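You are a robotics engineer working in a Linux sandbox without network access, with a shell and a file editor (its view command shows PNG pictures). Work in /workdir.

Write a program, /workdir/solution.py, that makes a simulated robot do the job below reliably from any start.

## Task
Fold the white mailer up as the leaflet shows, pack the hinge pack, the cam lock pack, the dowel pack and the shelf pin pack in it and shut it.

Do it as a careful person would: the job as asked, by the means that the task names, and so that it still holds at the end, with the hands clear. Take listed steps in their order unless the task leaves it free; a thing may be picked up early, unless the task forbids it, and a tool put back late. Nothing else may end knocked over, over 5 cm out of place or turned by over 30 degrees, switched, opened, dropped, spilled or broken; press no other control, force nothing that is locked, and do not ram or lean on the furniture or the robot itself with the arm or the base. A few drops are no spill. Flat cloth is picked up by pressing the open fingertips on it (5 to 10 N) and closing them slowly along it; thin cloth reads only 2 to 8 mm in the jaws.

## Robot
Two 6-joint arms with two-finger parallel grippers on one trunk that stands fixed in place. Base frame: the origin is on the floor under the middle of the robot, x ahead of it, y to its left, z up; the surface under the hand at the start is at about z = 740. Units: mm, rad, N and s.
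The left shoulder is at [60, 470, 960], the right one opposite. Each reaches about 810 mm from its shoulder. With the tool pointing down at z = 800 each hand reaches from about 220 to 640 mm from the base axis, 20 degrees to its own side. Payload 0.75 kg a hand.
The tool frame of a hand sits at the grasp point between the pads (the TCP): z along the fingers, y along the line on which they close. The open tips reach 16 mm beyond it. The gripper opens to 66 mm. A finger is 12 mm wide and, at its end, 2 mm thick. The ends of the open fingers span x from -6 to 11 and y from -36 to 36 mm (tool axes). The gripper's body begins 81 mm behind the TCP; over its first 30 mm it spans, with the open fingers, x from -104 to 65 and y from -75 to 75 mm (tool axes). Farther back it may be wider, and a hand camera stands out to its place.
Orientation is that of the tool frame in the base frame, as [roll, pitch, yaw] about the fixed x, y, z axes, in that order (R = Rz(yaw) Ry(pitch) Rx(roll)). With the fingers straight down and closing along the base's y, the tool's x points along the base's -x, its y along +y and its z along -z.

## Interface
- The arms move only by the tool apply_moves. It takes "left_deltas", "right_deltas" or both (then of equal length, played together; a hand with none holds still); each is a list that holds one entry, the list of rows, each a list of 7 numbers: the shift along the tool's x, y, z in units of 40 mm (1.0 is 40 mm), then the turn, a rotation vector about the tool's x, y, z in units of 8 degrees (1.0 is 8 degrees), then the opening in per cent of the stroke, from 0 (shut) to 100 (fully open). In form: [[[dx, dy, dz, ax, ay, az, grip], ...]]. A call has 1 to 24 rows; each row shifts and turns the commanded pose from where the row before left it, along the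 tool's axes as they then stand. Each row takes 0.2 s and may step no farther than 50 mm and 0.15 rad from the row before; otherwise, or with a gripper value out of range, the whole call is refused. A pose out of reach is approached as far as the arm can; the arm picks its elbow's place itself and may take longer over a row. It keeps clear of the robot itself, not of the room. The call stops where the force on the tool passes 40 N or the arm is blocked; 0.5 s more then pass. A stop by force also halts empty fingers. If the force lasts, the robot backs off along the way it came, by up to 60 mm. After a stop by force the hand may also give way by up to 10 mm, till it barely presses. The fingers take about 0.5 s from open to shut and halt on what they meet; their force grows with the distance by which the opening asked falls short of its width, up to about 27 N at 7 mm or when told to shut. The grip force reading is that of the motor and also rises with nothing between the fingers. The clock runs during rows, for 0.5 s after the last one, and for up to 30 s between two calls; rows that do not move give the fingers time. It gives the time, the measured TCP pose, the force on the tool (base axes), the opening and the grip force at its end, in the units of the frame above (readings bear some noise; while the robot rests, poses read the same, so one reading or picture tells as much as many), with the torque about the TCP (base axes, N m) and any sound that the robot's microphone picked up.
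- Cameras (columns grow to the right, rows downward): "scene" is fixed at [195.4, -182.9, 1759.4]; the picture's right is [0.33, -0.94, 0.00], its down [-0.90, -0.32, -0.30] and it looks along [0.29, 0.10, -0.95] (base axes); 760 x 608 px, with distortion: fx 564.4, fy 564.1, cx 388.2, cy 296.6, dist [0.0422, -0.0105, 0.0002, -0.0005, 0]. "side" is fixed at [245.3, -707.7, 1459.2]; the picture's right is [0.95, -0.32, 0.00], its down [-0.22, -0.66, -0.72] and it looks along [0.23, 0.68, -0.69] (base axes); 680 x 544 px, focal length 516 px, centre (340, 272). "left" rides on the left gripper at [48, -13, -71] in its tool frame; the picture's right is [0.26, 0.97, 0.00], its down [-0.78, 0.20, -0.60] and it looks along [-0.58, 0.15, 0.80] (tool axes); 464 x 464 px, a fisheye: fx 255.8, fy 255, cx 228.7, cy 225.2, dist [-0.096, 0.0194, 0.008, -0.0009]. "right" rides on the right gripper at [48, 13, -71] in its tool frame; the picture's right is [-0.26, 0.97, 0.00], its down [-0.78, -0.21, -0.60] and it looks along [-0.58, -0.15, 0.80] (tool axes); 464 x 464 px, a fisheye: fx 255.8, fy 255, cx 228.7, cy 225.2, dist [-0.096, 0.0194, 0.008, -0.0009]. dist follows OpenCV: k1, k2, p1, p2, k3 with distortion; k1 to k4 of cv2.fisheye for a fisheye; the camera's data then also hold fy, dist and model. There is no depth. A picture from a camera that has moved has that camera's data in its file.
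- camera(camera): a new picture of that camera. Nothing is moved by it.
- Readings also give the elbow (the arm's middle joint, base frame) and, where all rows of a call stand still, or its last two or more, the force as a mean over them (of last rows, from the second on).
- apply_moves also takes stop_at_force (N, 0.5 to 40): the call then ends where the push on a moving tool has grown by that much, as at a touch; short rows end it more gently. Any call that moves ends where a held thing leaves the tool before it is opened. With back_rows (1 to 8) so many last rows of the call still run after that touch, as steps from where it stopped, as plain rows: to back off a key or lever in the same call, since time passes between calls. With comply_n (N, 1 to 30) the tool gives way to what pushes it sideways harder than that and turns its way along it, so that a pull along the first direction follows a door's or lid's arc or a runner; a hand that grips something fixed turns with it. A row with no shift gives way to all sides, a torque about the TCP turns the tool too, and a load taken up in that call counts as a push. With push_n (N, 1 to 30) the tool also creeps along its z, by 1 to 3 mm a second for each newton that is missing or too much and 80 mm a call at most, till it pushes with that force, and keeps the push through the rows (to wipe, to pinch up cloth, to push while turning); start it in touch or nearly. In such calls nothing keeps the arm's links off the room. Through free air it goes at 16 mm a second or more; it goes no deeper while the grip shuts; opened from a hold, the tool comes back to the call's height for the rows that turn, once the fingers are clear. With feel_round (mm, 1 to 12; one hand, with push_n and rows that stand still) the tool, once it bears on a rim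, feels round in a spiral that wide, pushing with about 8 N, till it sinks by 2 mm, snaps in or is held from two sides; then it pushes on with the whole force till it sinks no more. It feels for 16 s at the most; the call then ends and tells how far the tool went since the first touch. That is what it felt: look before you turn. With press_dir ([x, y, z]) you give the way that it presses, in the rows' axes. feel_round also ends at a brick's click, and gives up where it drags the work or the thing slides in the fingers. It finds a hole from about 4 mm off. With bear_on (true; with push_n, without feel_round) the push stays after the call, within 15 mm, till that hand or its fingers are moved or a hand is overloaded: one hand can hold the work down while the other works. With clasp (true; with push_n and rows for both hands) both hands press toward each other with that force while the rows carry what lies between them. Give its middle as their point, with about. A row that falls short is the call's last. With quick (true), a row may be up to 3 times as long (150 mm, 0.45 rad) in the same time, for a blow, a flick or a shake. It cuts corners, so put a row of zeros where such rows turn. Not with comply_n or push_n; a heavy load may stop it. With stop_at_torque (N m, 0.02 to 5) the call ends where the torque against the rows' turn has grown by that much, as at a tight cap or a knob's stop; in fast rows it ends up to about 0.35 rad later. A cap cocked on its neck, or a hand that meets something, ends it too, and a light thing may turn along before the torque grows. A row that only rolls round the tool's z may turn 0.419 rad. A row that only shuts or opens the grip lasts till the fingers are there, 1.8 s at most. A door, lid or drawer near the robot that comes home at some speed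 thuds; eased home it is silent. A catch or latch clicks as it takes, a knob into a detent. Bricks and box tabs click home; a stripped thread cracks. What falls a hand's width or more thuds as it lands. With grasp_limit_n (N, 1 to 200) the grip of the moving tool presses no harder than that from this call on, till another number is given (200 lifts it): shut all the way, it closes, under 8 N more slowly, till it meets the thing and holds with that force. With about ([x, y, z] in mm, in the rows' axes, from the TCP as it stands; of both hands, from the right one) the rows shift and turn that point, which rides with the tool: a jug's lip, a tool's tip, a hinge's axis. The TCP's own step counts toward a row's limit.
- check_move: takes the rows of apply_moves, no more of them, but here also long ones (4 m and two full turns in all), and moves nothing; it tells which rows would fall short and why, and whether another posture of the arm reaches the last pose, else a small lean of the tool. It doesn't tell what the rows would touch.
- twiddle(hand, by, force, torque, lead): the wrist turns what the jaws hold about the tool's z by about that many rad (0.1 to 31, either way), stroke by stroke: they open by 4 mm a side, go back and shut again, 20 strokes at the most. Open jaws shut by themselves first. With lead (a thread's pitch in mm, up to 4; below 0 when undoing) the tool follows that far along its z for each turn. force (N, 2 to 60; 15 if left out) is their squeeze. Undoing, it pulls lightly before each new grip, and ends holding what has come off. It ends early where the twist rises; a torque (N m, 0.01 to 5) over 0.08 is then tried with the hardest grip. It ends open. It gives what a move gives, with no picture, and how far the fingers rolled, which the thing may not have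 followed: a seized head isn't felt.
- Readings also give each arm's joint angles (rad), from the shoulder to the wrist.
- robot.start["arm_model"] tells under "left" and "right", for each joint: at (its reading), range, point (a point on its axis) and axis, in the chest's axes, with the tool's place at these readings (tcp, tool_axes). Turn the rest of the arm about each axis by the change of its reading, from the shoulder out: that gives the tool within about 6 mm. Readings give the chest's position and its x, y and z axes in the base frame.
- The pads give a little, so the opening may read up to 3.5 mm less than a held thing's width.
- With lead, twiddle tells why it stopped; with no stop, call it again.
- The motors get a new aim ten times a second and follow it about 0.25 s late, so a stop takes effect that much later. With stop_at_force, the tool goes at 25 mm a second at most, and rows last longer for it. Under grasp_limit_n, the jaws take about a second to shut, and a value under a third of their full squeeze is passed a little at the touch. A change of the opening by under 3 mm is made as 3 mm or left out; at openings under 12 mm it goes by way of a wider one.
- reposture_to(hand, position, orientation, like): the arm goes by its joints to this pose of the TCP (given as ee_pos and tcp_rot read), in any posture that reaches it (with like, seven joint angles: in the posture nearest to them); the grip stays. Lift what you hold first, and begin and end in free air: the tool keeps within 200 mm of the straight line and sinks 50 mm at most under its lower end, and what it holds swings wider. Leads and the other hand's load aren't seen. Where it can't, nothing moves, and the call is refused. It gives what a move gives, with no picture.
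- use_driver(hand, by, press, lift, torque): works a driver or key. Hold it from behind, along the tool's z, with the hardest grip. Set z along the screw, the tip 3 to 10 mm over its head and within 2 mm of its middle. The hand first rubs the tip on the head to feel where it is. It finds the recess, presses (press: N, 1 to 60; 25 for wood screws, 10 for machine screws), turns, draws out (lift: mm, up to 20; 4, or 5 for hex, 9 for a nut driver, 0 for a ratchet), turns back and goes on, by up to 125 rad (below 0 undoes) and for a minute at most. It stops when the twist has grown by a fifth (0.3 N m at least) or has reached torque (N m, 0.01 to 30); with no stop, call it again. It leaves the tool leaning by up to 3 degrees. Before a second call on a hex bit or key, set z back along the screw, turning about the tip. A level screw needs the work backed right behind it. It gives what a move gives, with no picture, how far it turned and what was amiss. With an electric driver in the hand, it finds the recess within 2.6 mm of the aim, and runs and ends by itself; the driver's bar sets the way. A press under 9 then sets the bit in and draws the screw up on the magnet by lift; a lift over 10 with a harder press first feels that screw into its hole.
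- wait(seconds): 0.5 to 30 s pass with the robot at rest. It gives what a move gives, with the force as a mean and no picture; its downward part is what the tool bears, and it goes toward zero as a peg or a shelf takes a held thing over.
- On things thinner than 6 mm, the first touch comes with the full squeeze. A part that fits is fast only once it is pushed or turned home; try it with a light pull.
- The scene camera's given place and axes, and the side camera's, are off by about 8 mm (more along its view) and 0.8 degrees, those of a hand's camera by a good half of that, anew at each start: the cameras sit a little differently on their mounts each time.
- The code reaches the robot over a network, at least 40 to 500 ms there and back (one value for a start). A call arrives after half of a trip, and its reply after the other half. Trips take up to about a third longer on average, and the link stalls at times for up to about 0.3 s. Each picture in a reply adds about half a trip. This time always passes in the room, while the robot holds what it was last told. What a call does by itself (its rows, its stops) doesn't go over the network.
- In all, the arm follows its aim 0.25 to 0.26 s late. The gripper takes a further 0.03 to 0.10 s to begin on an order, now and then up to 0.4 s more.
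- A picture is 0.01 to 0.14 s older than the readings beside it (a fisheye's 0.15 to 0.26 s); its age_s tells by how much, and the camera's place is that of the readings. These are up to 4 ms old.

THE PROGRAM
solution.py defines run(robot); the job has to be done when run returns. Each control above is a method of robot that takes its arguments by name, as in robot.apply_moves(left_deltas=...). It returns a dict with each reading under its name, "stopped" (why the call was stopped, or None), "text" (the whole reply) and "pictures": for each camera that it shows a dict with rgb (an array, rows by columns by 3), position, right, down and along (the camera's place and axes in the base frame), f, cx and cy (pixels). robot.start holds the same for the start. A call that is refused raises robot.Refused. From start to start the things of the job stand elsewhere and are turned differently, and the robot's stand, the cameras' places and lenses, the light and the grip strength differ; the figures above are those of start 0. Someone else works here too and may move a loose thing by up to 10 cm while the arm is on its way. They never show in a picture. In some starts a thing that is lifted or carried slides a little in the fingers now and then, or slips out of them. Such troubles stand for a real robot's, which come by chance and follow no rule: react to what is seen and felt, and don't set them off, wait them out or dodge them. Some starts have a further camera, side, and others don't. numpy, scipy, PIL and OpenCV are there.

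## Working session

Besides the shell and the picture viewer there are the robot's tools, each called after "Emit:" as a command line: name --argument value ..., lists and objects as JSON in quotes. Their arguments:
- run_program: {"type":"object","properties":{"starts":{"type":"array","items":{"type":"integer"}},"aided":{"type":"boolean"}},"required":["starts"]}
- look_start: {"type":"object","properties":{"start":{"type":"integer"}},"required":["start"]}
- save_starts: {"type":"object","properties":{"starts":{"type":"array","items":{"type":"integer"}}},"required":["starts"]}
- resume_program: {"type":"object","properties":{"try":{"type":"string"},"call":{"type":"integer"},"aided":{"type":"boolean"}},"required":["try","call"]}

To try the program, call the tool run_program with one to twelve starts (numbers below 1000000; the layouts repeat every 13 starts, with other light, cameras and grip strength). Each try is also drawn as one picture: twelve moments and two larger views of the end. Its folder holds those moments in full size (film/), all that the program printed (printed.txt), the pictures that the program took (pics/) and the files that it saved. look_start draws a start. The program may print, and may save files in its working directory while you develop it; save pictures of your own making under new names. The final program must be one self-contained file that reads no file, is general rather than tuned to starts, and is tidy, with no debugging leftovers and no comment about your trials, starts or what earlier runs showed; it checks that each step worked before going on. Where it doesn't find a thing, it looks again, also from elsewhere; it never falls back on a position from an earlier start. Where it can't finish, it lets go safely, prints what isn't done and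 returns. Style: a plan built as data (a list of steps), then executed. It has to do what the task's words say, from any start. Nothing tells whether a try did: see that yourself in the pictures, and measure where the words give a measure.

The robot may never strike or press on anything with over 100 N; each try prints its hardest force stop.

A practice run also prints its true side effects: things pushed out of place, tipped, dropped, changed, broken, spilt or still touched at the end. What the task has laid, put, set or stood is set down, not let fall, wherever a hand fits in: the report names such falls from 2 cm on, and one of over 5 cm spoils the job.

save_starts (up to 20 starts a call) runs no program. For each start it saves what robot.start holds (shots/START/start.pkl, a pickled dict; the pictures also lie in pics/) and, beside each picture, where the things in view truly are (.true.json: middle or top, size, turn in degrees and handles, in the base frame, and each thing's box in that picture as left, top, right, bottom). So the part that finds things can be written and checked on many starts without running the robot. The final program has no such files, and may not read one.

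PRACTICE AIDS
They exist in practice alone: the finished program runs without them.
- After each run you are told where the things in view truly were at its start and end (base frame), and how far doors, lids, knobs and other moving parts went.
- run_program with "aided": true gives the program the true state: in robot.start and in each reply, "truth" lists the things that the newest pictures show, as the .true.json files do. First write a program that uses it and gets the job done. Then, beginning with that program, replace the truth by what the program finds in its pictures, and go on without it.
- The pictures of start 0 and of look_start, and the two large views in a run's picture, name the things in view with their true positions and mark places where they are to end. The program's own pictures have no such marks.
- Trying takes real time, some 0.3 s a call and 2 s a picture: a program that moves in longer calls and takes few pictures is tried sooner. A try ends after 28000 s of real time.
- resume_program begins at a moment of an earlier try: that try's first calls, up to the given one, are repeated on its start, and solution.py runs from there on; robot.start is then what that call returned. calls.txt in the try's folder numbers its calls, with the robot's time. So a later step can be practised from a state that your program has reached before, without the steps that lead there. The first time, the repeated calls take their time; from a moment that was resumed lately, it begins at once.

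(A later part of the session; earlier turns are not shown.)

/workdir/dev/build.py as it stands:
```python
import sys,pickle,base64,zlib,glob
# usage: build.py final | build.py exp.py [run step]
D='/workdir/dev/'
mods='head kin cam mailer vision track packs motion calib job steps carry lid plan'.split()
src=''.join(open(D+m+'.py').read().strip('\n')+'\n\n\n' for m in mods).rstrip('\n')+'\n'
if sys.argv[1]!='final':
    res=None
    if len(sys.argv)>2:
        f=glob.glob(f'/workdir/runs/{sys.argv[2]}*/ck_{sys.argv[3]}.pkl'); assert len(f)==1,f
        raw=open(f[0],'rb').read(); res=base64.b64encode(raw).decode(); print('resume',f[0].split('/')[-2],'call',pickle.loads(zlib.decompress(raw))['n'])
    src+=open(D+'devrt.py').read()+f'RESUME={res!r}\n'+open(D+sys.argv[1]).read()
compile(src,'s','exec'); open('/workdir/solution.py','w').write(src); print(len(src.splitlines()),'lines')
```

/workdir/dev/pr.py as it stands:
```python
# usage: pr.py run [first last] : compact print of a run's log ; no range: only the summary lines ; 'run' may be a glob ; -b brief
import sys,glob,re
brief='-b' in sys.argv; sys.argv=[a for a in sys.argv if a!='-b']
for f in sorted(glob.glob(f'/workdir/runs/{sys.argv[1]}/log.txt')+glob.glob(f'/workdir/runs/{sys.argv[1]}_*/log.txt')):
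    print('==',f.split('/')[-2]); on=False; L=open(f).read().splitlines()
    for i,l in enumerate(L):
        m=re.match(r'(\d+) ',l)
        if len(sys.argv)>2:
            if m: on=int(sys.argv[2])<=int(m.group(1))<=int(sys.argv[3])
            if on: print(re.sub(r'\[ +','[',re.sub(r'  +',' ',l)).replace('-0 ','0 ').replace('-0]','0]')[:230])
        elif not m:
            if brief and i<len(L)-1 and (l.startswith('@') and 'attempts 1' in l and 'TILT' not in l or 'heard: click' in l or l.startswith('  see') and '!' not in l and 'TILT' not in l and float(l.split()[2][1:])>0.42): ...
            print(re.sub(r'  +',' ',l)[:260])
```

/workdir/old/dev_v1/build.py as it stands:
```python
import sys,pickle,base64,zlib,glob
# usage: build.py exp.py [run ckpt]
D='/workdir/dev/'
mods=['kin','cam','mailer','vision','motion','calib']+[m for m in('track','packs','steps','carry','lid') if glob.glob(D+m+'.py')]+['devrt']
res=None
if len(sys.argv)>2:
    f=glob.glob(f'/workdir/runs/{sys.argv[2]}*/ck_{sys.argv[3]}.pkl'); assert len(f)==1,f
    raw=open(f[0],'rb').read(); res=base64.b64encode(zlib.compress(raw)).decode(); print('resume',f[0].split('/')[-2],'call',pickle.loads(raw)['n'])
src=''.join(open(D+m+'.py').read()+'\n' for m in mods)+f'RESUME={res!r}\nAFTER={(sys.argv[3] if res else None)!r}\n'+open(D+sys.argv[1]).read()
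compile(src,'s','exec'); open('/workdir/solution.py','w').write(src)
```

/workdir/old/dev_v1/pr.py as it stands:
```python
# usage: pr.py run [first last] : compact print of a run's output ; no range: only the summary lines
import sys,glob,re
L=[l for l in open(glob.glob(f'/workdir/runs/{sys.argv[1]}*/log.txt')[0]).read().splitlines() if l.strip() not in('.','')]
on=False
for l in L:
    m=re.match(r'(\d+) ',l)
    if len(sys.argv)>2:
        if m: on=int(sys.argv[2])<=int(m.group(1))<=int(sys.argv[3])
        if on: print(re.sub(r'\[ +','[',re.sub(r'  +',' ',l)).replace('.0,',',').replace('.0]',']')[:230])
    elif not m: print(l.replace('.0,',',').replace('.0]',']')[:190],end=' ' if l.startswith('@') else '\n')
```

```bash
cd /workdir; grep -n "def roll_side" -A62 old/dev_v1/steps.py | tail -42; python3 dev/pr.py 064_start8 216 246 | cut -c1-200
```

```text
339:def roll_side(job, hand, first):
340-    """The inner finger takes the side flap over the ears and strokes it down till its tabs click home."""
341-    side, other = job.side(hand), OTHER[hand]
342-
343-    def over(outer, apex, reach, lean, force, grip=None, stroke=0.0):
344-        folds = rolled(outer, apex)
345-        point, normal = on_panel('right inner', folds, 164.4 + reach, -8)
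346-        along = Mailer(0, 0, 0, folds).along(OUT, 'right inner')
347-        grip = grip or (100.5 - point[0]) / np.cos(np.radians(lean))
348-        way = side.way(point, leaning(lean, OUT) - 0.2 * BACK, BACK, grip, -OUT, 6, normal, force)
349-        return way._replace(push=way.push + side.axes @ along * stroke)
350-
351-    behind = over(26, 0, 40, 12, 0, 50)._replace(pace=20)
352-    job.go('behind', **{hand: job.toward(hand, lifted(behind, 70)) + [behind]})
353-    job.go('roll', **{hand: [over(48, 0, 36, 14, 0, 50), over(70, 5, 32, 16, 1.5, 50), over(90, 15, 28, 18, 4, 50)]})
354-    job.go('roll', **{hand: [over(90, 40, 24, 18, 6, 50), over(90, 65, 22, 18, 7, 50, 1), over(90, 90, 24, 16, 7, 46, 3)]})
355-    off_front(job, other)
356-    if first:
357-        job.go('lid off', **{other: push_lid(job, other)})
358-
359-    def astride(z, grip, width, force=0.0, lean=0.0):
360-        return side.way((100.5 - width / 2, -8, z), leaning(lean, OUT) - 0.2 * BACK, BACK, grip, pace=5)._replace(push=-force * UP)
361-
362-    job.go('down', **{hand: [astride(46, 42, 42, 5, 8), astride(30, 42, 42, 4, 2), astride(18, 42, 42, 2), astride(13, 42, 42), astride(13, 42, 42)]})
363-    job.go('squeeze', **{hand: [astride(13, 34, 34), astride(13, 26, 26), astride(13, 0, 20), astride(13, 0, 14)] + [astride(13, 0, 10)] * 4})
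364-    job.go('stroke', 7, **{hand: [astride(13, 0, 10)] * 2 + [astride(11, 0, 10, 5), astride(8, 0, 10, 9), astride(4, 0, 10, 9), astride(4, 0, 10, 9)]})
365-    job.go('open', 200, **{hand: [astride(6, 22, 16)] * 3 + [astride(7, 36, 22)] * 2})
366-    if 'click' not in job.body.heard:
367-        raise Unfinished('no click')
368-    job.body.heard = ''
369-    job.go('up', **{hand: [backed(astride(7, 36, 22), 80, 15)]})
370-
371-    def on_top(z, force=0.0, pace=5.0):
372-        return side.way((93.5, -8, z), leaning(14, -BACK), -OUT, pace=pace, press=-UP, force=force)
373-
374-    job.go('press', **{hand: [on_top(100, pace=20), on_top(75, pace=20), on_top(63)] + [on_top(61.5, force) for force in (6, 12, 18, 22, 22)]})
375-    job.go('away', **{hand: [on_top(62), on_top(72), on_top(120, pace=30), job.ready(hand)]})
376-    job.mailer = job.mailer.folded({hand + ' outer': 90, hand + ' top': 90, hand + ' inner': 90, 'front': 88, 'back': 88})
== 064_start8
218 around | l [-51.8 -57.4 40.8] e[0.2 1.7 3.5] F[1.6 1.9 0.4] o44 M[373.0, -2.0, 741.0] -88.0 t0 bw=88 fw=88 lbe=90 liw=89 low=90 lwt=90 lid=8 rfe=81 rlw=1
219 lift | l [-52.9 -50.2 58.8] e[-0.9 0.7 1.9] F[-5.3 -4.1 0.7] o2 M[374.0, 0.0, 752.0] -88.0 t9 bw=88 fw=88 lbe=90 liw=89 low=90 lwt=90 lid=8 rfe=81
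220 under | r [182.9 -37.4 28.4] e[-0.8 0.6 0.2] F[1. -2.7 1.9] o60 M[374.0, 0.0, 752.0] -88.0 t9 fw=88 lbe=90 liw=90 low=90 lwt=90 rbe=77 rfe=81
221 lower | l [-50. -56.6 39.7] e[2. -0.6 2.4] F[-0.8 -0.3 14.3] o2 M[374.0, -3.0, 742.0] -88.0 t0 fw=90 lbe=90 liw=90 low=90 lwt=90 rbe=77 rfe=81 riw=2 row=5 rwt=2
222 side up | r [74.8 -34.1 130.8] e[-4.9 -4.1 2.4] F[3.3 -2.8 2.3] o60 M[374.0, -3.0, 742.0] -88.0 t0 fw=90 lbe=90 liw=90 low=90 lwt=90 rfe=90 riw=6 rlw=1 row=89 rwt=7
224 side ease | r [247.6 -27.8 154.3] e[-2.4 2.2 4.3] F[-0.2 4.1 -0.6] o60 M[374.0, -3.0, 742.0] -88.0 t0 bw=88 fw=90 lbe=90 liw=90 low=90 lwt=90 lid=8 rfe=86 riw=1
226 behind | r [218.3 -7.4 39.7] e[-1.3 0.6 -0. ] F[1.6 1.2 1.5] o50 M[374.0, -3.0, 742.0] -88.0 t0 bw=88 fw=90 lbe=90 liw=90 low=90 lwt=90 rfe=87 riw=1 row=48 rwt=1
227 roll | r [114. -9.9 86.4] e[-2.8 -1.9 -1.4] F[5.1 -2.1 1.6] o50 M[374.0, -3.0, 742.0] -88.0 t0 fw=90 liw=90 low=90 lwt=90 rbe=90 rfe=90 riw=9 rlw=1 row=90 rwt=11
228 roll | r [90. -10.9 52.8] e[0.1 -2.9 -6.5] F[4.6 -1.5 4. ] o46 M[374.0, -3.0, 742.0] -88.0 t0 fw=90 liw=90 low=90 lwt=90 rbe=90 rfe=90 riw=11 rlw=1 row=90 rwt=86
230 off front | l [-249.5 -27.9 150.4] e[0.5 2.1 0.4] F[2.1 4.4 -0.7] o40 M[374.0, -3.0, 741.0] -88.0 t0 bw=88 fw=90 lid=8 rbe=90 rfe=90 riw=9 rlw=1 row=90 rwt=88
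231 down | r [77. -5.7 14.1] e[-2.5 2.3 1.1] F[0.2 -0.5 2.2] o43 M[376.0, -1.0, 741.0] -88.0 t0 bw=88 fw=90 liw=90 lid=8 rbe=90 rfe=90 riw=45 rlw=1 row=90 rwt=99
232 squeeze | r [92. -6.2 15.4] e[-3.5 1.8 2.4] F[-4.4 3.4 -2.1] o8 M[374.0, 1.0, 742.0] -87.0 t1 bw=88 fw=90 lid=8 rbe=90 rfe=90 riw=108 rlw=1 row=90 rwt=72
 [233] ['heard: click, click']
233 stroke | r [93.7 -6.6 2.8] e[-1.8 1.4 -1.2] F[-0.4 -0.4 14.6] o9 M[374.0, -1.0, 741.0] -88.0 t0 bw=89 fw=90 lid=8 rbe=90 rfe=90 riw=98 rlw=1 row=90 rwt=82
234 open | r [89.5 -7.2 4.6] e[0. 0.8 -2.4] F[3.5 -2.7 1.4] o36 M[375.0, 3.0, 741.0] -88.0 t0 bw=89 fw=90 lid=8 rbe=90 rfe=90 riw=97 rlw=1 row=90 rwt=82
235 up | r [88.3 -22. 86.7] e[-1.2 1.7 1.2] F[-0.4 0.3 -2.7] o36 M[375.0, 3.0, 741.0] -88.0 t0 bw=89 fw=90 lid=8 rbe=90 rfe=90 riw=97 rlw=1 row=90 rwt=82
239 press | r [94.2 -7.4 60.8] e[0.7 0.6 -1.2] F[-1.3 0.8 24.3] o0 M[376.0, 2.0, 742.0] -88.0 t1 bw=89 fw=90 lid=7 rbe=90 rfe=90 riw=89 rlw=1 row=90 rwt=91
241 away | r [247. -28.8 153.7] e[-3. 1.2 3.7] F[-1.3 3.2 -1.5] o0 M[375.0, 2.0, 741.0] -87.0 t0 lbe=90 liw=90 low=90 lwt=90 rfe=90 riw=88 rlw=1 row=90 rwt=91
@ tray M[375.0, 2.0, 741.0] -87.0 t0 lbe=90 liw=90 low=90 lwt=90 lid=7 rbe=90 rfe=90 riw=88 rlw=1 row=90 rwt=91
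CKPT tray 246
```

```bash
cd /workdir; echo "LAST_STEP=3" > dev/e1.py; python3 dev/build.py e1.py
```

```text
1860 lines
```

Emit:
run_program --starts '[2]' --aided true

```text
start 2: the program ran to its end; ended at 201 s after 94 calls; force stops 0; side effects: none; picture: runs/065_start2/film.png
truly, at the start (base frame, mm): white mailer middle [353.0, 53.0, 741.0], turned -97.0 degrees; hinge pack middle [400.0, 411.0, 751.0], turned 124.0 degrees; white mailer inside top [357.0, 52.0, 743.0], turned -97.0 degrees; cam lock pack middle [542.0, 285.0, 749.0], turned 39.0 degrees; dowel pack middle [350.0, -240.0, 749.0], turned 116.0 degrees; shelf pin pack middle [462.0, -212.0, 748.0], turned 41.0 degrees; white mailer right wall top middle [334.0, -107.0, 741.0], turned to 0.0 degrees (shut 90.0, open 0.0); white mailer right outer wall middle [338.0, -74.0, 741.0], turned to -0.0 degrees (shut 90.0, open 0.0); white mailer right inner wall middle [330.0, -139.0, 741.0], turned to 0.0 degrees (shut 90.0, open 0.0); white mailer right back ear middle [423.0, -76.0, 741.0], turned to 0.0 degrees (shut 90.0, open 0.0); white mailer right front ear middle [255.0, -56.0, 741.0], turned to -0.0 degrees (shut 90.0, open 0.0); white mailer left wall top middle [371.0, 213.0, 741.0], turned to 0.0 degrees (shut 90.0, open 0.0); white mailer left outer wall middle [367.0, 180.0, 741.0], turned to -0.0 degrees (shut 90.0, open 0.0); white mailer left inner wall middle [375.0, 245.0, 741.0], turned to 0.0 degrees (shut 90.0, open 0.0); white mailer left front ear middle [282.0, 182.0, 741.0], turned to -0.0 degrees (shut 90.0, open 0.0); white mailer left back ear middle [451.0, 162.0, 741.0], turned to 0.0 degrees (shut 90.0, open 0.0)
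truly, at the end (base frame, mm): white mailer middle [350.0, 0.0, 741.0], turned -97.0 degrees; hinge pack middle [400.0, 411.0, 751.0], turned 124.0 degrees; white mailer inside top [354.0, 0.0, 743.0], turned -97.0 degrees; cam lock pack middle [539.0, 342.0, 749.0], turned 38.0 degrees; dowel pack middle [417.0, -341.0, 749.0], turned 86.0 degrees; shelf pin pack middle [538.0, -341.0, 748.0], turned 41.0 degrees; white mailer right inner wall middle [326.0, -191.0, 742.0], turned to 0.2 degrees (shut 90.0, open 0.0); white mailer left inner wall middle [374.0, 192.0, 742.0], turned to -0.0 degrees (shut 90.0, open 0.0); white mailer right wall top middle [330.0, -159.0, 742.0], turned to 0.3 degrees (shut 90.0, open 0.0); white mailer right front ear middle [261.0, -109.0, 763.0], turned to 1.0 degrees (shut 90.0, open 0.0); white mailer left wall top middle [370.0, 160.0, 742.0], turned to 0.5 degrees (shut 90.0, open 0.0); white mailer right outer wall middle [334.0, -127.0, 742.0], turned to 0.4 degrees (shut 90.0, open 0.0); white mailer left front ear middle [296.0, 127.0, 768.0], turned to 18.6 degrees (shut 90.0, open 0.0); white mailer left outer wall middle [366.0, 127.0, 742.0], turned to 0.0 degrees (shut 90.0, open 0.0); white mailer left back ear middle [449.0, 109.0, 742.0], turned to 0.2 degrees (shut 90.0, open 0.0); white mailer right back ear middle [419.0, -129.0, 742.0], turned to 1.1 degrees (shut 90.0, open 0.0)
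truly, parts that move: white mailer right wall top turns from 90 (shut) to 0 (open) degrees: 0 at the start, 0 to 0.3 on the way, 0.3 at the end; white mailer right outer wall turns from 90 (shut) to 0 (open) degrees: -0 at the start, -0 to 4.4 on the way, 0.4 at the end; white mailer right inner wall turns from 90 (shut) to 0 (open) degrees: 0 at the start, 0 to 0.2 on the way, 0.2 at the end; white mailer right back ear turns from 90 (shut) to 0 (open) degrees: 0 at the start, 0 to 4.1 on the way, 1.1 at the end; white mailer right front ear turns from 90 (shut) to 0 (open) degrees: -0 at the start, -0 to 4.1 on the way, 1 at the end; white mailer left wall top turns from 90 (shut) to 0 (open) degrees: 0 at the start, 0 to 0.5 on the way, 0.5 at the end; white mailer left outer wall turns from 90 (shut) to 0 (open) degrees: -0 at the start, -0.3 to 0.1 on the way, 0 at the end; white mailer left inner wall turns from 90 (shut) to 0 (open) degrees: 0 at the start, 0 to 0 on the way, -0 at the end
@3 raise the front wall: call 94, 199 s, attempts 1
```

```bash
cd /workdir; python3 dev/pr.py 065
```

```text
== 065_start2
 see 23 c0.64 M(353 54 -97) off(0 1 0.3) 
 see 39 c0.64 M(353 53 -97) off(0 -0 0.3) 
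@0 find the mailer: call 39, 72 s, attempts 1
@1 find the packs: call 41, 74 s, attempts 1 h:(401 409 -56 s0.93)T[400 411 751] c:(542 284 38 s1.18)T[542 285 749] d:(350 -239 -63 s0.65)T[ 350 -240 749] s:(462 -211 40 s1.17)T[ 462 -212 748]
 see 69 c0.57 M(353 53 -97) off(0 -0 0.3) 
@2 make room: call 69, 135 s, attempts 1 h:(401 409 -56 s0.93)T[400 411 751] c:(540 341 39 s1.15)T[539 342 749] d:(417 -340 86 s1.19)T[ 417 -341 749] s:(537 -340 41 s1.17)T[ 538 -341 748]
 see 76 c0.57 M(346 9 -101) off(1 0 -0.5) 
 see 84 c0.57 M(347 6 -100) off(0 -0 -0.2) lfe=13/13
 see 94 c0.58 M(351 0 -97) off(1 0 -0.3) front=48 lfe=18/19
@3 raise the front wall: call 94, 199 s, attempts 1
```

```bash
cd /workdir; python3 dev/build.py whole.py
```

```text
1860 lines
```

Emit:
run_program --starts '[0,1,3,5,6,7,9,10]' --aided true

```text
start 0: the program ran to its end; ended at 948 s after 370 calls; force stops 0; side effects: none; picture: runs/066_start0/film.png
truly, at the start (base frame, mm): white mailer middle [339.0, -84.0, 741.0], turned -121.0 degrees; hinge pack middle [683.0, 164.0, 751.0], turned 13.0 degrees; white mailer inside top [342.0, -86.0, 743.0], turned -121.0 degrees; cam lock pack middle [479.0, 331.0, 749.0], turned 121.0 degrees; dowel pack middle [385.0, -405.0, 749.0], turned -13.0 degrees; shelf pin pack middle [567.0, -364.0, 748.0], turned 8.0 degrees; white mailer left front ear middle [329.0, 62.0, 741.0], turned to -0.0 degrees (shut 90.0, open 0.0); white mailer left outer wall middle [406.0, 25.0, 741.0], turned to -0.0 degrees (shut 90.0, open 0.0); white mailer left wall top middle [423.0, 53.0, 741.0], turned to 0.0 degrees (shut 90.0, open 0.0); white mailer left inner wall middle [440.0, 81.0, 741.0], turned to 0.0 degrees (shut 90.0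, open 0.0); white mailer front wall middle [266.0, -39.0, 741.0], turned to 0.0 degrees (shut 90.0, open 0.0); white mailer right back ear middle [348.0, -231.0, 741.0], turned to 0.0 degrees (shut 90.0, open 0.0); white mailer left back ear middle [474.0, -26.0, 741.0], turned to 0.0 degrees (shut 90.0, open 0.0); white mailer right outer wall middle [272.0, -193.0, 741.0], turned to -0.0 degrees (shut 90.0, open 0.0); white mailer right lid wing middle [428.0, -266.0, 741.0], turned to 0.0 degrees (shut 90.0, open 0.0); white mailer back wall middle [412.0, -129.0, 741.0], turned to -0.0 degrees (shut 90.0, open 0.0)
truly, at the end (base frame, mm): white mailer middle [361.0, -14.0, 741.0], turned -89.0 degrees; hinge pack middle [583.0, 363.0, 751.0], turned 16.0 degrees; white mailer inside top [365.0, -14.0, 743.0], turned -89.0 degrees; cam lock pack middle [459.0, 340.0, 749.0], turned 120.0 degrees; dowel pack middle [385.0, -405.0, 749.0], turned -13.0 degrees; shelf pin pack middle [560.0, -359.0, 748.0], turned -22.0 degrees; white mailer right lid wing middle [413.0, -122.0, 856.0], turned to 0.8 degrees (shut 90.0, open 0.0); white mailer right inner wall middle [365.0, -207.0, 742.0], turned to 0.1 degrees (shut 90.0, open 0.0); white mailer left lid wing middle [408.0, 95.0, 856.0], turned to 0.1 degrees (shut 90.0, open 0.0); white mailer right wall top middle [365.0, -175.0, 742.0], turned to 0.2 degrees (shut 90.0, open 0.0); white mailer left wall top middle [359.0, 81.0, 801.0], turned to 87.4 degrees (shut 90.0, open 0.0); white mailer right front ear middle [332.0, -115.0, 769.0], turned to 78.5 degrees (shut 90.0, open 0.0); white mailer right outer wall middle [364.0, -142.0, 742.0], turned to 0.0 degrees (shut 90.0, open 0.0); white mailer left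 outer wall middle [359.0, 84.0, 771.0], turned to 89.5 degrees (shut 90.0, open 0.0); white mailer left front ear middle [328.0, 80.0, 769.0], turned to 89.5 degrees (shut 90.0, open 0.0); white mailer right back ear middle [396.0, -115.0, 770.0], turned to 75.0 degrees (shut 90.0, open 0.0)
truly, parts that move: white mailer left front ear turns from 90 (shut) to 0 (open) degrees: -0 at the start, -39.4 to 138.7 on the way, 89.5 at the end; white mailer left outer wall turns from 90 (shut) to 0 (open) degrees: -0 at the start, -0.3 to 90.5 on the way, 89.5 at the end; white mailer left wall top turns from 90 (shut) to 0 (open) degrees: 0 at the start, -0.9 to 93.2 on the way, 87.4 at the end; white mailer left inner wall turns from 90 (shut) to 0 (open) degrees: 0 at the start, 0 to 109.1 on the way, 91.9 at the end; white mailer front wall turns from 90 (shut) to 0 (open) degrees: 0 at the start, 0 to 144.6 on the way, 90.5 at the end; white mailer right back ear turns from 90 (shut) to 0 (open) degrees: 0 at the start, -1.1 to 131.3 on the way, 75 at the end; white mailer left back ear turns from 90 (shut) to 0 (open) degrees: 0 at the start, -7.8 to 140.5 on the way, 89.5 at the end; white mailer right outer wall turns from 90 (shut) to 0 (open) degrees: -0 at the start, -0 to 4.2 on the way, 0 at the end
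UNFINISHED at 8 roll the left side wall it did not work in 4 attempts

start 1: the program ran to its end; ended at 1460 s after 532 calls; force stops 3, the hardest at 40 N; side effects: none; picture: runs/066_start1/film.png
truly, at the start (base frame, mm): white mailer middle [302.0, 1.0, 741.0], turned -111.0 degrees; hinge pack middle [290.0, 371.0, 751.0], turned -83.0 degrees; white mailer inside top [306.0, 0.0, 743.0], turned -111.0 degrees; cam lock pack middle [456.0, 302.0, 749.0], turned 85.0 degrees; dowel pack middle [433.0, -359.0, 749.0], turned 56.0 degrees; shelf pin pack middle [510.0, -232.0, 748.0], turned -66.0 degrees; white mailer right lid wing middle [422.0, -162.0, 741.0], turned to 0.0 degrees (shut 90.0, open 0.0); white mailer right back ear middle [337.0, -141.0, 741.0], turned to 0.0 degrees (shut 90.0, open 0.0); white mailer lid middle [461.0, -61.0, 741.0], turned to -0.0 degrees (shut 90.0, open 0.0); white mailer back wall middle [382.0, -30.0, 741.0], turned to -0.0 degrees (shut 90.0, open 0.0); white mailer right outer wall middle [256.0, -118.0, 741.0], turned to -0.0 degrees (shut 90.0, open 0.0); white mailer right wall top middle [244.0, -149.0, 741.0], turned to 0.0 degrees (shut 90.0, open 0.0); white mailer right inner wall middle [232.0, -179.0, 741.0], turned to 0.0 degrees (shut 90.0, open 0.0); white mailer tuck flap middle [536.0, -90.0, 741.0], turned to -0.0 degrees (shut 90.0, open 0.0); white mailer left outer wall middle [349.0, 121.0, 741.0], turned to -0.0 degrees (shut 90.0, open 0.0); white mailer left wall top middle [361.0, 151.0, 741.0], turned to 0.0 degrees (shut 90.0, open 0.0)
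truly, at the end (base frame, mm): white mailer middle [480.0, -25.0, 741.0], turned -102.0 degrees; hinge pack middle [491.0, 4.0, 754.0], turned 167.0 degrees; cam lock pack middle [479.0, -59.0, 752.0], turned 168.0 degrees; dowel pack middle [490.0, 4.0, 774.0], turned 167.0 degrees; shelf pin pack middle [475.0, -56.0, 769.0], turned 168.0 degrees; white mailer left wall top middle [500.0, 68.0, 801.0], turned to 89.9 degrees (shut 90.0, open 0.0); white mailer right lid wing middle [460.0, -109.0, 817.0], turned to 90.5 degrees (shut 90.0, open 0.0); white mailer right wall top middle [461.0, -118.0, 801.0], turned to 90.3 degrees (shut 90.0, open 0.0); white mailer left lid wing middle [496.0, 57.0, 817.0], turned to 101.5 degrees (shut 90.0, open 0.0); white mailer left outer wall middle [501.0, 72.0, 771.0], turned to 89.5 degrees (shut 90.0, open 0.0); white mailer right outer wall middle [460.0, -121.0, 771.0], turned to 89.5 degrees (shut 90.0, open 0.0); white mailer left front ear middle [470.0, 75.0, 769.0], turned to 89.5 degrees (shut 90.0, open 0.0); white mailer left inner wall middle [499.0, 65.0, 772.0], turned to 89.4 degrees (shut 90.0, open 0.0); white mailer right inner wall middle [461.0, -114.0, 771.0], turned to 89.0 degrees (shut 90.0, open 0.0); white mailer left back ear middle [531.0, 62.0, 769.0], turned to 89.5 degrees (shut 90.0, open 0.0); white mailer tuck flap middle [424.0, -13.0, 861.0], turned to 50.5 degrees (shut 90.0, open 0.0)
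truly, parts that move: white mailer right lid wing turns from 90 (shut) to 0 (open) degrees: 0 at the start, 0 to 154.1 on the way, 90.5 at the end; white mailer right back ear turns from 90 (shut) to 0 (open) degrees: 0 at the start, -1.1 to 130.3 on the way, 89.5 at the end; white mailer lid turns from 90 (shut) to 0 (open) degrees: -0 at the start, -8.7 to 84.5 on the way, 84.5 at the end; white mailer back wall turns from 90 (shut) to 0 (open) degrees: -0 at the start, -0 to 91.3 on the way, 91.3 at the end; white mailer right outer wall turns from 90 (shut) to 0 (open) degrees: -0 at the start, -0 to 90.4 on the way, 89.5 at the end; white mailer right wall top turns from 90 (shut) to 0 (open) degrees: 0 at the start, 0 to 99.2 on the way, 90.3 at the end; white mailer right inner wall turns from 90 (shut) to 0 (open) degrees: 0 at the start, 0 to 107.4 on the way, 89 at the end; white mailer tuck flap turns from 90 (shut) to 0 (open) degrees: -0 at the start, -2.3 to 90.4 on the way, 50.5 at the end
UNFINISHED at 17 tuck the lid in it did not work in 4 attempts

start 3: the program ran to its end; ended at 871 s after 311 calls; force stops 0; side effects: none; picture: runs/066_start3/film.png
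truly, at the start (base frame, mm): white mailer middle [356.0, -56.0, 741.0], turned -76.0 degrees; hinge pack middle [509.0, 297.0, 751.0], turned -142.0 degrees; white mailer inside top [360.0, -55.0, 743.0], turned -76.0 degrees; cam lock pack middle [251.0, 288.0, 749.0], turned -109.0 degrees; dowel pack middle [251.0, -309.0, 749.0], turned 49.0 degrees; shelf pin pack middle [547.0, -317.0, 748.0], turned -9.0 degrees; white mailer right outer wall middle [386.0, -180.0, 741.0], turned to -0.0 degrees (shut 90.0, open 0.0); white mailer right wall top middle [394.0, -212.0, 741.0], turned to 0.0 degrees (shut 90.0, open 0.0); white mailer right inner wall middle [402.0, -243.0, 741.0], turned to 0.0 degrees (shut 90.0, open 0.0); white mailer right front ear middle [302.0, -192.0, 741.0], turned to -0.0 degrees (shut 90.0, open 0.0); white mailer right back ear middle [467.0, -152.0, 741.0], turned to 0.0 degrees (shut 90.0, open 0.0); white mailer left wall top middle [317.0, 101.0, 741.0], turned to 0.0 degrees (shut 90.0, open 0.0); white mailer left outer wall middle [325.0, 69.0, 741.0], turned to -0.0 degrees (shut 90.0, open 0.0); white mailer left inner wall middle [310.0, 132.0, 741.0], turned to 0.0 degrees (shut 90.0, open 0.0); white mailer front wall middle [272.0, -76.0, 741.0], turned to 0.0 degrees (shut 90.0, open 0.0); white mailer left back ear middle [409.0, 81.0, 741.0], turned to 0.0 degrees (shut 90.0, open 0.0)
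truly, at the end (base frame, mm): white mailer middle [532.0, -274.0, 755.0], turned -148.0 degrees; hinge pack middle [560.0, -275.0, 768.0], turned -57.0 degrees; white mailer inside top [535.0, -277.0, 757.0], turned -148.0 degrees; cam lock pack middle [388.0, -32.0, 749.0], turned 5.0 degrees; dowel pack middle [279.0, -421.0, 749.0], turned 19.0 degrees; shelf pin pack middle [547.0, -318.0, 748.0], turned -8.0 degrees; white mailer right lid wing middle [463.0, -349.0, 879.0], turned to 0.1 degrees (shut 90.0, open 0.0); white mailer right wall top middle [453.0, -317.0, 822.0], turned to 89.8 degrees (shut 90.0, open 0.0); white mailer right outer wall middle [450.0, -323.0, 793.0], turned to 89.5 degrees (shut 90.0, open 0.0); white mailer right inner wall middle [456.0, -319.0, 793.0], turned to 89.5 degrees (shut 90.0, open 0.0); white mailer tuck flap middle [541.0, -258.0, 941.0], turned to 1.3 degrees (shut 90.0, open 0.0); white mailer lid middle [555.0, -291.0, 869.0], turned to 20.3 degrees (shut 90.0, open 0.0); white mailer back wall middle [563.0, -318.0, 790.0], turned to 90.0 degrees (shut 90.0, open 0.0); white mailer front wall middle [503.0, -223.0, 779.0], turned to 90.6 degrees (shut 90.0, open 0.0)
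truly, parts that move: white mailer right outer wall turns from 90 (shut) to 0 (open) degrees: -0 at the start, -0 to 90.4 on the way, 89.5 at the end; white mailer right wall top turns from 90 (shut) to 0 (open) degrees: 0 at the start, 0 to 98 on the way, 89.8 at the end; white mailer right inner wall turns from 90 (shut) to 0 (open) degrees: 0 at the start, 0 to 109.6 on the way, 89.5 at the end; white mailer right front ear turns from 90 (shut) to 0 (open) degrees: -0 at the start, -12.9 to 138.9 on the way, 89.5 at the end; white mailer right back ear turns from 90 (shut) to 0 (open) degrees: 0 at the start, -1.1 to 133.3 on the way, 89.5 at the end; white mailer left wall top turns from 90 (shut) to 0 (open) degrees: 0 at the start, -0.8 to 98 on the way, 86 at the end; white mailer left outer wall turns from 90 (shut) to 0 (open) degrees: -0 at the start, -0.2 to 90.5 on the way, 89.5 at the end; white mailer left inner wall turns from 90 (shut) to 0 (open) degrees: 0 at the start, 0 to 110 on the way, 93.3 at the end
Traceback (most recent call last):
  File "solution.py", line 1850, in run
    carry_out(job,step); ckpt(job,number)
    ~~~~~~~~~^^^^^^^^^^
  File "solution.py", line 1742, in carry_out
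    if check(

start 5: the program ran to its end; ended at 864 s after 310 calls; force stops 0; side effects: none; picture: runs/066_start5/film.png
truly, at the start (base frame, mm): white mailer middle [366.0, -1.0, 741.0], turned -57.0 degrees; hinge pack middle [447.0, 282.0, 751.0], turned 172.0 degrees; white mailer inside top [369.0, 2.0, 743.0], turned -57.0 degrees; cam lock pack middle [416.0, 372.0, 749.0], turned -59.0 degrees; dowel pack middle [467.0, -377.0, 749.0], turned 127.0 degrees; shelf pin pack middle [529.0, -250.0, 748.0], turned 14.0 degrees; white mailer right front ear middle [360.0, -147.0, 741.0], turned to -0.0 degrees (shut 90.0, open 0.0); white mailer left outer wall middle [296.0, 107.0, 741.0], turned to -0.0 degrees (shut 90.0, open 0.0); white mailer left wall top middle [278.0, 134.0, 741.0], turned to 0.0 degrees (shut 90.0, open 0.0); white mailer left inner wall middle [260.0, 161.0, 741.0], turned to 0.0 degrees (shut 90.0, open 0.0); white mailer front wall middle [294.0, -47.0, 741.0], turned to 0.0 degrees (shut 90.0, open 0.0); white mailer left front ear middle [229.0, 54.0, 741.0], turned to -0.0 degrees (shut 90.0, open 0.0); white mailer right outer wall middle [435.0, -108.0, 741.0], turned to -0.0 degrees (shut 90.0, open 0.0); white mailer left back ear middle [371.0, 146.0, 741.0], turned to 0.0 degrees (shut 90.0, open 0.0); white mailer right wall top middle [453.0, -135.0, 741.0], turned to 0.0 degrees (shut 90.0, open 0.0); white mailer right inner wall middle [471.0, -162.0, 741.0], turned to 0.0 degrees (shut 90.0, open 0.0)
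truly, at the end (base frame, mm): white mailer middle [364.0, -255.0, 741.0], turned -86.0 degrees; hinge pack middle [367.0, -220.0, 754.0], turned 4.0 degrees; white mailer inside top [368.0, -255.0, 743.0], turned -86.0 degrees; cam lock pack middle [383.0, -30.0, 749.0], turned -179.0 degrees; dowel pack middle [467.0, -377.0, 749.0], turned 127.0 degrees; shelf pin pack middle [582.0, -344.0, 748.0], turned -16.0 degrees; white mailer right lid wing middle [424.0, -360.0, 856.0], turned to 0.8 degrees (shut 90.0, open 0.0); white mailer right wall top middle [371.0, -350.0, 801.0], turned to 89.9 degrees (shut 90.0, open 0.0); white mailer tuck flap middle [409.0, -252.0, 936.0], turned to -0.3 degrees (shut 90.0, open 0.0); white mailer right outer wall middle [372.0, -353.0, 771.0], turned to 89.5 degrees (shut 90.0, open 0.0); white mailer right inner wall middle [371.0, -346.0, 772.0], turned to 89.4 degrees (shut 90.0, open 0.0); white mailer lid middle [416.0, -251.0, 855.0], turned to 5.6 degrees (shut 90.0, open 0.0); white mailer front wall middle [308.0, -259.0, 771.0], turned to 90.2 degrees (shut 90.0, open 0.0); white mailer back wall middle [421.0, -251.0, 771.0], turned to 89.4 degrees (shut 90.0, open 0.0); white mailer left wall top middle [357.0, -160.0, 800.0], turned to 90.6 degrees (shut 90.0, open 0.0); white mailer left lid wing middle [408.0, -143.0, 856.0], turned to 0.1 degrees (shut 90.0, open 0.0)
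truly, parts that move: white mailer right front ear turns from 90 (shut) to 0 (open) degrees: -0 at the start, -14.6 to 136 on the way, 89.5 at the end; white mailer left outer wall turns from 90 (shut) to 0 (open) degrees: -0 at the start, -0.1 to 90.5 on the way, 89.5 at the end; white mailer left wall top turns from 90 (shut) to 0 (open) degrees: 0 at the start, -0.8 to 97.7 on the way, 90.6 at the end; white mailer left inner wall turns from 90 (shut) to 0 (open) degrees: 0 at the start, 0 to 110 on the way, 88.7 at the end; white mailer front wall turns from 90 (shut) to 0 (open) degrees: 0 at the start, 0 to 141.9 on the way, 90.2 at the end; white mailer left front ear turns from 90 (shut) to 0 (open) degrees: -0 at the start, -41.2 to 134.3 on the way, 89.5 at the end; white mailer right outer wall turns from 90 (shut) to 0 (open) degrees: -0 at the start, -0 to 90.4 on the way, 89.5 at the end; white mailer left back ear turns from 90 (shut) to 0 (open) degrees: 0 at the start, -7.2 to 134 on the way, 89.5 at the end
Traceback (most recent call last):
  File "solution.py", line 1850, in run
    carry_out(job,step); ckpt(job,number)
    ~~~~~~~~~^^^^^^^^^^
  File "solution.py", line 1742, in carry_out
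    if check(

start 6: the program ran to its end; ended at 1337 s after 456 calls; force stops 0; side effects: none; picture: runs/066_start6/film.png
truly, at the start (base frame, mm): white mailer middle [357.0, -32.0, 741.0], turned -115.0 degrees; hinge pack middle [526.0, 344.0, 751.0], turned -166.0 degrees; white mailer inside top [361.0, -34.0, 743.0], turned -115.0 degrees; cam lock pack middle [401.0, 339.0, 749.0], turned 7.0 degrees; dowel pack middle [488.0, -304.0, 749.0], turned -102.0 degrees; shelf pin pack middle [260.0, -329.0, 748.0], turned 141.0 degrees; white mailer right back ear middle [382.0, -177.0, 741.0], turned to 0.0 degrees (shut 90.0, open 0.0); white mailer right outer wall middle [302.0, -148.0, 741.0], turned to -0.0 degrees (shut 90.0, open 0.0); white mailer right wall top middle [288.0, -178.0, 741.0], turned to 0.0 degrees (shut 90.0, open 0.0); white mailer right lid wing middle [465.0, -204.0, 741.0], turned to 0.0 degrees (shut 90.0, open 0.0); white mailer right inner wall middle [274.0, -207.0, 741.0], turned to 0.0 degrees (shut 90.0, open 0.0); white mailer left front ear middle [332.0, 112.0, 741.0], turned to -0.0 degrees (shut 90.0, open 0.0); white mailer back wall middle [435.0, -69.0, 741.0], turned to -0.0 degrees (shut 90.0, open 0.0); white mailer left outer wall middle [412.0, 83.0, 741.0], turned to -0.0 degrees (shut 90.0, open 0.0); white mailer left wall top middle [426.0, 113.0, 741.0], turned to 0.0 degrees (shut 90.0, open 0.0); white mailer left inner wall middle [440.0, 142.0, 741.0], turned to 0.0 degrees (shut 90.0, open 0.0)
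truly, at the end (base frame, mm): white mailer middle [480.0, -18.0, 741.0], turned -95.0 degrees; hinge pack middle [487.0, 11.0, 754.0], turned 173.0 degrees; white mailer inside top [484.0, -18.0, 743.0], turned -95.0 degrees; cam lock pack middle [478.0, -51.0, 752.0], turned 175.0 degrees; dowel pack middle [484.0, 10.0, 774.0], turned -6.0 degrees; shelf pin pack middle [478.0, -48.0, 769.0], turned -5.0 degrees; white mailer right lid wing middle [470.0, -103.0, 817.0], turned to 95.0 degrees (shut 90.0, open 0.0); white mailer right wall top middle [472.0, -113.0, 801.0], turned to 90.1 degrees (shut 90.0, open 0.0); white mailer left wall top middle [489.0, 77.0, 801.0], turned to 88.9 degrees (shut 90.0, open 0.0); white mailer left lid wing middle [486.0, 67.0, 817.0], turned to 95.3 degrees (shut 90.0, open 0.0); white mailer right front ear middle [441.0, -110.0, 769.0], turned to 89.5 degrees (shut 90.0, open 0.0); white mailer right outer wall middle [472.0, -116.0, 771.0], turned to 89.5 degrees (shut 90.0, open 0.0); white mailer right inner wall middle [472.0, -109.0, 772.0], turned to 89.2 degrees (shut 90.0, open 0.0); white mailer left front ear middle [458.0, 80.0, 769.0], turned to 89.5 degrees (shut 90.0, open 0.0); white mailer left outer wall middle [489.0, 80.0, 771.0], turned to 89.5 degrees (shut 90.0, open 0.0); white mailer right back ear middle [503.0, -115.0, 769.0], turned to 89.5 degrees (shut 90.0, open 0.0)
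truly, parts that move: white mailer right back ear turns from 90 (shut) to 0 (open) degrees: 0 at the start, -1.1 to 132.5 on the way, 89.5 at the end; white mailer right outer wall turns from 90 (shut) to 0 (open) degrees: -0 at the start, -0 to 90.4 on the way, 89.5 at the end; white mailer right wall top turns from 90 (shut) to 0 (open) degrees: 0 at the start, 0 to 99.2 on the way, 90.1 at the end; white mailer right lid wing turns from 90 (shut) to 0 (open) degrees: 0 at the start, 0 to 161.1 on the way, 95 at the end; white mailer right inner wall turns from 90 (shut) to 0 (open) degrees: 0 at the start, 0 to 108.1 on the way, 89.2 at the end; white mailer left front ear turns from 90 (shut) to 0 (open) degrees: -0 at the start, -37.5 to 138.1 on the way, 89.5 at the end; white mailer back wall turns from 90 (shut) to 0 (open) degrees: -0 at the start, -0 to 91.3 on the way, 90.9 at the end; white mailer left outer wall turns from 90 (shut) to 0 (open) degrees: -0 at the start, -0.2 to 90.4 on the way, 89.5 at the end
UNFINISHED at 17 tuck the lid in it did not work in 4 attempts

start 7: the program ran to its end; ended at 933 s after 309 calls; force stops 0; side effects: none; picture: runs/066_start7/film.png
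truly, at the start (base frame, mm): white mailer middle [331.0, -77.0, 741.0], turned -79.0 degrees; hinge pack middle [374.0, 339.0, 751.0], turned 109.0 degrees; white mailer inside top [335.0, -76.0, 743.0], turned -79.0 degrees; cam lock pack middle [455.0, 289.0, 749.0], turned 99.0 degrees; dowel pack middle [312.0, -379.0, 749.0], turned -11.0 degrees; shelf pin pack middle [450.0, -321.0, 748.0], turned -158.0 degrees; white mailer left inner wall middle [293.0, 112.0, 741.0], turned to 0.0 degrees (shut 90.0, open 0.0); white mailer right outer wall middle [356.0, -203.0, 741.0], turned to -0.0 degrees (shut 90.0, open 0.0); white mailer left wall top middle [299.0, 81.0, 741.0], turned to 0.0 degrees (shut 90.0, open 0.0); white mailer right front ear middle [271.0, -211.0, 741.0], turned to -0.0 degrees (shut 90.0, open 0.0); white mailer front wall middle [247.0, -94.0, 741.0], turned to 0.0 degrees (shut 90.0, open 0.0); white mailer right wall top middle [362.0, -235.0, 741.0], turned to 0.0 degrees (shut 90.0, open 0.0); white mailer left outer wall middle [305.0, 48.0, 741.0], turned to -0.0 degrees (shut 90.0, open 0.0); white mailer left back ear middle [390.0, 57.0, 741.0], turned to 0.0 degrees (shut 90.0, open 0.0); white mailer right back ear middle [437.0, -178.0, 741.0], turned to 0.0 degrees (shut 90.0, open 0.0); white mailer right inner wall middle [369.0, -266.0, 741.0], turned to 0.0 degrees (shut 90.0, open 0.0)
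truly, at the end (base frame, mm): white mailer middle [434.0, -267.0, 741.0], turned -134.0 degrees; hinge pack middle [451.0, -271.0, 754.0], turned -40.0 degrees; white mailer inside top [437.0, -270.0, 743.0], turned -134.0 degrees; cam lock pack middle [372.0, -35.0, 749.0], turned -3.0 degrees; dowel pack middle [316.0, -420.0, 749.0], turned -11.0 degrees; shelf pin pack middle [464.0, -354.0, 748.0], turned -136.0 degrees; white mailer right lid wing middle [387.0, -373.0, 853.0], turned to -0.0 degrees (shut 90.0, open 0.0); white mailer right wall top middle [368.0, -336.0, 801.0], turned to 89.0 degrees (shut 90.0, open 0.0); white mailer tuck flap middle [442.0, -275.0, 929.0], turned to 0.9 degrees (shut 90.0, open 0.0); white mailer right outer wall middle [366.0, -339.0, 771.0], turned to 89.5 degrees (shut 90.0, open 0.0); white mailer right inner wall middle [371.0, -333.0, 772.0], turned to 90.3 degrees (shut 90.0, open 0.0); white mailer lid middle [462.0, -294.0, 852.0], turned to 19.6 degrees (shut 90.0, open 0.0); white mailer back wall middle [475.0, -306.0, 771.0], turned to 89.6 degrees (shut 90.0, open 0.0); white mailer front wall middle [393.0, -228.0, 771.0], turned to 90.4 degrees (shut 90.0, open 0.0); white mailer left lid wing middle [537.0, -215.0, 853.0], turned to 0.1 degrees (shut 90.0, open 0.0); white mailer left wall top middle [499.0, -198.0, 800.0], turned to 91.0 degrees (shut 90.0, open 0.0)
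truly, parts that move: white mailer left inner wall turns from 90 (shut) to 0 (open) degrees: 0 at the start, 0 to 109.2 on the way, 88.2 at the end; white mailer right outer wall turns from 90 (shut) to 0 (open) degrees: -0 at the start, -0 to 90.4 on the way, 89.5 at the end; white mailer left wall top turns from 90 (shut) to 0 (open) degrees: 0 at the start, -0.7 to 97.6 on the way, 91 at the end; white mailer right front ear turns from 90 (shut) to 0 (open) degrees: -0 at the start, -14.7 to 138 on the way, 89.5 at the end; white mailer front wall turns from 90 (shut) to 0 (open) degrees: 0 at the start, 0 to 141.9 on the way, 90.4 at the end; white mailer right wall top turns from 90 (shut) to 0 (open) degrees: 0 at the start, 0 to 99.1 on the way, 89 at the end; white mailer left outer wall turns from 90 (shut) to 0 (open) degrees: -0 at the start, -0.1 to 90.5 on the way, 89.5 at the end; white mailer left back ear turns from 90 (shut) to 0 (open) degrees: 0 at the start, -7.9 to 132.7 on the way, 89.5 at the end
Traceback (most recent call last):
  File "solution.py", line 1850, in run
    carry_out(job,step); ckpt(job,number)
    ~~~~~~~~~^^^^^^^^^^
  File "solution.py", line 1742, in carry_out
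    if check(

start 9: the program ran to its end; ended at 1172 s after 391 calls; force stops 0; side effects: none; picture: runs/066_start9/film.png
truly, at the start (base frame, mm): white mailer middle [355.0, 50.0, 741.0], turned -94.0 degrees; hinge pack middle [574.0, 369.0, 751.0], turned -149.0 degrees; white mailer inside top [359.0, 50.0, 743.0], turned -94.0 degrees; cam lock pack middle [477.0, 402.0, 749.0], turned 91.0 degrees; dowel pack middle [315.0, -303.0, 749.0], turned 132.0 degrees; shelf pin pack middle [462.0, -208.0, 748.0], turned 160.0 degrees; white mailer right outer wall middle [346.0, -78.0, 741.0], turned to -0.0 degrees (shut 90.0, open 0.0); white mailer right wall top middle [344.0, -111.0, 741.0], turned to 0.0 degrees (shut 90.0, open 0.0); white mailer right inner wall middle [342.0, -143.0, 741.0], turned to 0.0 degrees (shut 90.0, open 0.0); white mailer right front ear middle [262.0, -64.0, 741.0], turned to -0.0 degrees (shut 90.0, open 0.0); white mailer right back ear middle [431.0, -76.0, 741.0], turned to 0.0 degrees (shut 90.0, open 0.0); white mailer left inner wall middle [369.0, 243.0, 741.0], turned to 0.0 degrees (shut 90.0, open 0.0); white mailer left wall top middle [367.0, 210.0, 741.0], turned to 0.0 degrees (shut 90.0, open 0.0); white mailer front wall middle [270.0, 56.0, 741.0], turned to 0.0 degrees (shut 90.0, open 0.0); white mailer back wall middle [441.0, 44.0, 741.0], turned to -0.0 degrees (shut 90.0, open 0.0); white mailer left back ear middle [448.0, 163.0, 741.0], turned to 0.0 degrees (shut 90.0, open 0.0)
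truly, at the end (base frame, mm): white mailer middle [375.0, -5.0, 741.0], turned -88.0 degrees; hinge pack middle [378.0, 23.0, 754.0], turned -179.0 degrees; white mailer inside top [379.0, -5.0, 743.0], turned -88.0 degrees; cam lock pack middle [379.0, -37.0, 752.0], turned 2.0 degrees; dowel pack middle [376.0, 24.0, 774.0], turned 1.0 degrees; shelf pin pack middle [374.0, -39.0, 769.0], turned 1.0 degrees; white mailer right lid wing middle [429.0, -113.0, 856.0], turned to 2.8 degrees (shut 90.0, open 0.0); white mailer left lid wing middle [403.0, 81.0, 854.0], turned to 94.6 degrees (shut 90.0, open 0.0); white mailer left wall top middle [372.0, 90.0, 801.0], turned to 88.4 degrees (shut 90.0, open 0.0); white mailer right wall top middle [377.0, -101.0, 801.0], turned to 90.0 degrees (shut 90.0, open 0.0); white mailer left outer wall middle [372.0, 93.0, 771.0], turned to 89.5 degrees (shut 90.0, open 0.0); white mailer left front ear middle [341.0, 89.0, 769.0], turned to 89.5 degrees (shut 90.0, open 0.0); white mailer right outer wall middle [377.0, -104.0, 771.0], turned to 89.5 degrees (shut 90.0, open 0.0); white mailer left inner wall middle [372.0, 86.0, 772.0], turned to 90.9 degrees (shut 90.0, open 0.0); white mailer right front ear middle [346.0, -101.0, 769.0], turned to 89.5 degrees (shut 90.0, open 0.0); white mailer right inner wall middle [377.0, -97.0, 772.0], turned to 89.3 degrees (shut 90.0, open 0.0)
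truly, parts that move: white mailer right outer wall turns from 90 (shut) to 0 (open) degrees: -0 at the start, -0 to 90.4 on the way, 89.5 at the end; white mailer right wall top turns from 90 (shut) to 0 (open) degrees: 0 at the start, 0 to 98.4 on the way, 90 at the end; white mailer right inner wall turns from 90 (shut) to 0 (open) degrees: 0 at the start, 0 to 108.5 on the way, 89.3 at the end; white mailer right front ear turns from 90 (shut) to 0 (open) degrees: -0 at the start, -13.7 to 138.6 on the way, 89.5 at the end; white mailer right back ear turns from 90 (shut) to 0 (open) degrees: 0 at the start, -1.2 to 131.8 on the way, 89.5 at the end; white mailer left inner wall turns from 90 (shut) to 0 (open) degrees: 0 at the start, 0 to 109.4 on the way, 90.9 at the end; white mailer left wall top turns from 90 (shut) to 0 (open) degrees: 0 at the start, -0.7 to 98.4 on the way, 88.4 at the end; white mailer front wall turns from 90 (shut) to 0 (open) degrees: 0 at the start, 0 to 141.4 on the way, 91.2 at the end
UNFINISHED at 16 fold the right wing it did not work in 4 attempts

start 10: the program ran to its end; ended at 927 s after 314 calls; force stops 0; side effects: none; picture: runs/066_start10/film.png
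truly, at the start (base frame, mm): white mailer middle [369.0, 10.0, 741.0], turned -57.0 degrees; hinge pack middle [669.0, 235.0, 751.0], turned -156.0 degrees; white mailer inside top [372.0, 12.0, 743.0], turned -57.0 degrees; cam lock pack middle [550.0, 311.0, 749.0], turned -87.0 degrees; dowel pack middle [435.0, -266.0, 749.0], turned 14.0 degrees; shelf pin pack middle [444.0, -342.0, 748.0], turned -43.0 degrees; white mailer left back ear middle [375.0, 156.0, 741.0], turned to 0.0 degrees (shut 90.0, open 0.0); white mailer left lid wing middle [454.0, 194.0, 741.0], turned to 0.0 degrees (shut 90.0, open 0.0); white mailer left outer wall middle [300.0, 118.0, 741.0], turned to -0.0 degrees (shut 90.0, open 0.0); white mailer left wall top middle [282.0, 145.0, 741.0], turned to 0.0 degrees (shut 90.0, open 0.0); white mailer right front ear middle [362.0, -137.0, 741.0], turned to -0.0 degrees (shut 90.0, open 0.0); white mailer left inner wall middle [264.0, 172.0, 741.0], turned to 0.0 degrees (shut 90.0, open 0.0); white mailer back wall middle [441.0, 56.0, 741.0], turned to -0.0 degrees (shut 90.0, open 0.0); white mailer front wall middle [297.0, -36.0, 741.0], turned to 0.0 degrees (shut 90.0, open 0.0); white mailer right outer wall middle [438.0, -98.0, 741.0], turned to -0.0 degrees (shut 90.0, open 0.0); white mailer lid middle [512.0, 102.0, 741.0], turned to -0.0 degrees (shut 90.0, open 0.0)
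truly, at the end (base frame, mm): white mailer middle [362.0, -255.0, 741.0], turned -82.0 degrees; hinge pack middle [364.0, -217.0, 754.0], turned -173.0 degrees; white mailer inside top [366.0, -255.0, 743.0], turned -82.0 degrees; cam lock pack middle [375.0, -34.0, 749.0], turned -176.0 degrees; dowel pack middle [560.0, -342.0, 749.0], turned -16.0 degrees; shelf pin pack middle [453.0, -365.0, 748.0], turned -37.0 degrees; white mailer right lid wing middle [428.0, -356.0, 856.0], turned to 0.9 degrees (shut 90.0, open 0.0); white mailer right wall top middle [375.0, -350.0, 801.0], turned to 89.5 degrees (shut 90.0, open 0.0); white mailer tuck flap middle [406.0, -249.0, 936.0], turned to -0.3 degrees (shut 90.0, open 0.0); white mailer right outer wall middle [376.0, -353.0, 771.0], turned to 89.5 degrees (shut 90.0, open 0.0); white mailer right inner wall middle [375.0, -346.0, 772.0], turned to 89.8 degrees (shut 90.0, open 0.0); white mailer right back ear middle [407.0, -345.0, 770.0], turned to 89.5 degrees (shut 90.0, open 0.0); white mailer lid middle [414.0, -248.0, 855.0], turned to 5.7 degrees (shut 90.0, open 0.0); white mailer front wall middle [306.0, -263.0, 771.0], turned to 90.4 degrees (shut 90.0, open 0.0); white mailer back wall middle [418.0, -247.0, 771.0], turned to 89.6 degrees (shut 90.0, open 0.0); white mailer left wall top middle [349.0, -161.0, 801.0], turned to 89.3 degrees (shut 90.0, open 0.0)
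truly, parts that move: white mailer left back ear turns from 90 (shut) to 0 (open) degrees: 0 at the start, -7.2 to 135.1 on the way, 89.5 at the end; white mailer left lid wing turns from 90 (shut) to 0 (open) degrees: 0 at the start, 0 to 0.1 on the way, 0 at the end; white mailer left outer wall turns from 90 (shut) to 0 (open) degrees: -0 at the start, -0.3 to 90.4 on the way, 89.5 at the end; white mailer left wall top turns from 90 (shut) to 0 (open) degrees: 0 at the start, -0.8 to 98.3 on the way, 89.3 at the end; white mailer right front ear turns from 90 (shut) to 0 (open) degrees: -0 at the start, -17.2 to 136.7 on the way, 89.5 at the end; white mailer left inner wall turns from 90 (shut) to 0 (open) degrees: 0 at the start, 0 to 109.3 on the way, 90 at the end; white mailer back wall turns from 90 (shut) to 0 (open) degrees: -0 at the start, -0 to 89.6 on the way, 89.6 at the end; white mailer front wall turns from 90 (shut) to 0 (open) degrees: 0 at the start, 0 to 142.5 on the way, 90.4 at the end
Traceback (most recent call last):
  File "solution.py", line 1850, in run
    carry_out(job,step); ckpt(job,number)
    ~~~~~~~~~^^^^^^^^^^
  File "solution.py", line 1742, in carry_out
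    if check(
```

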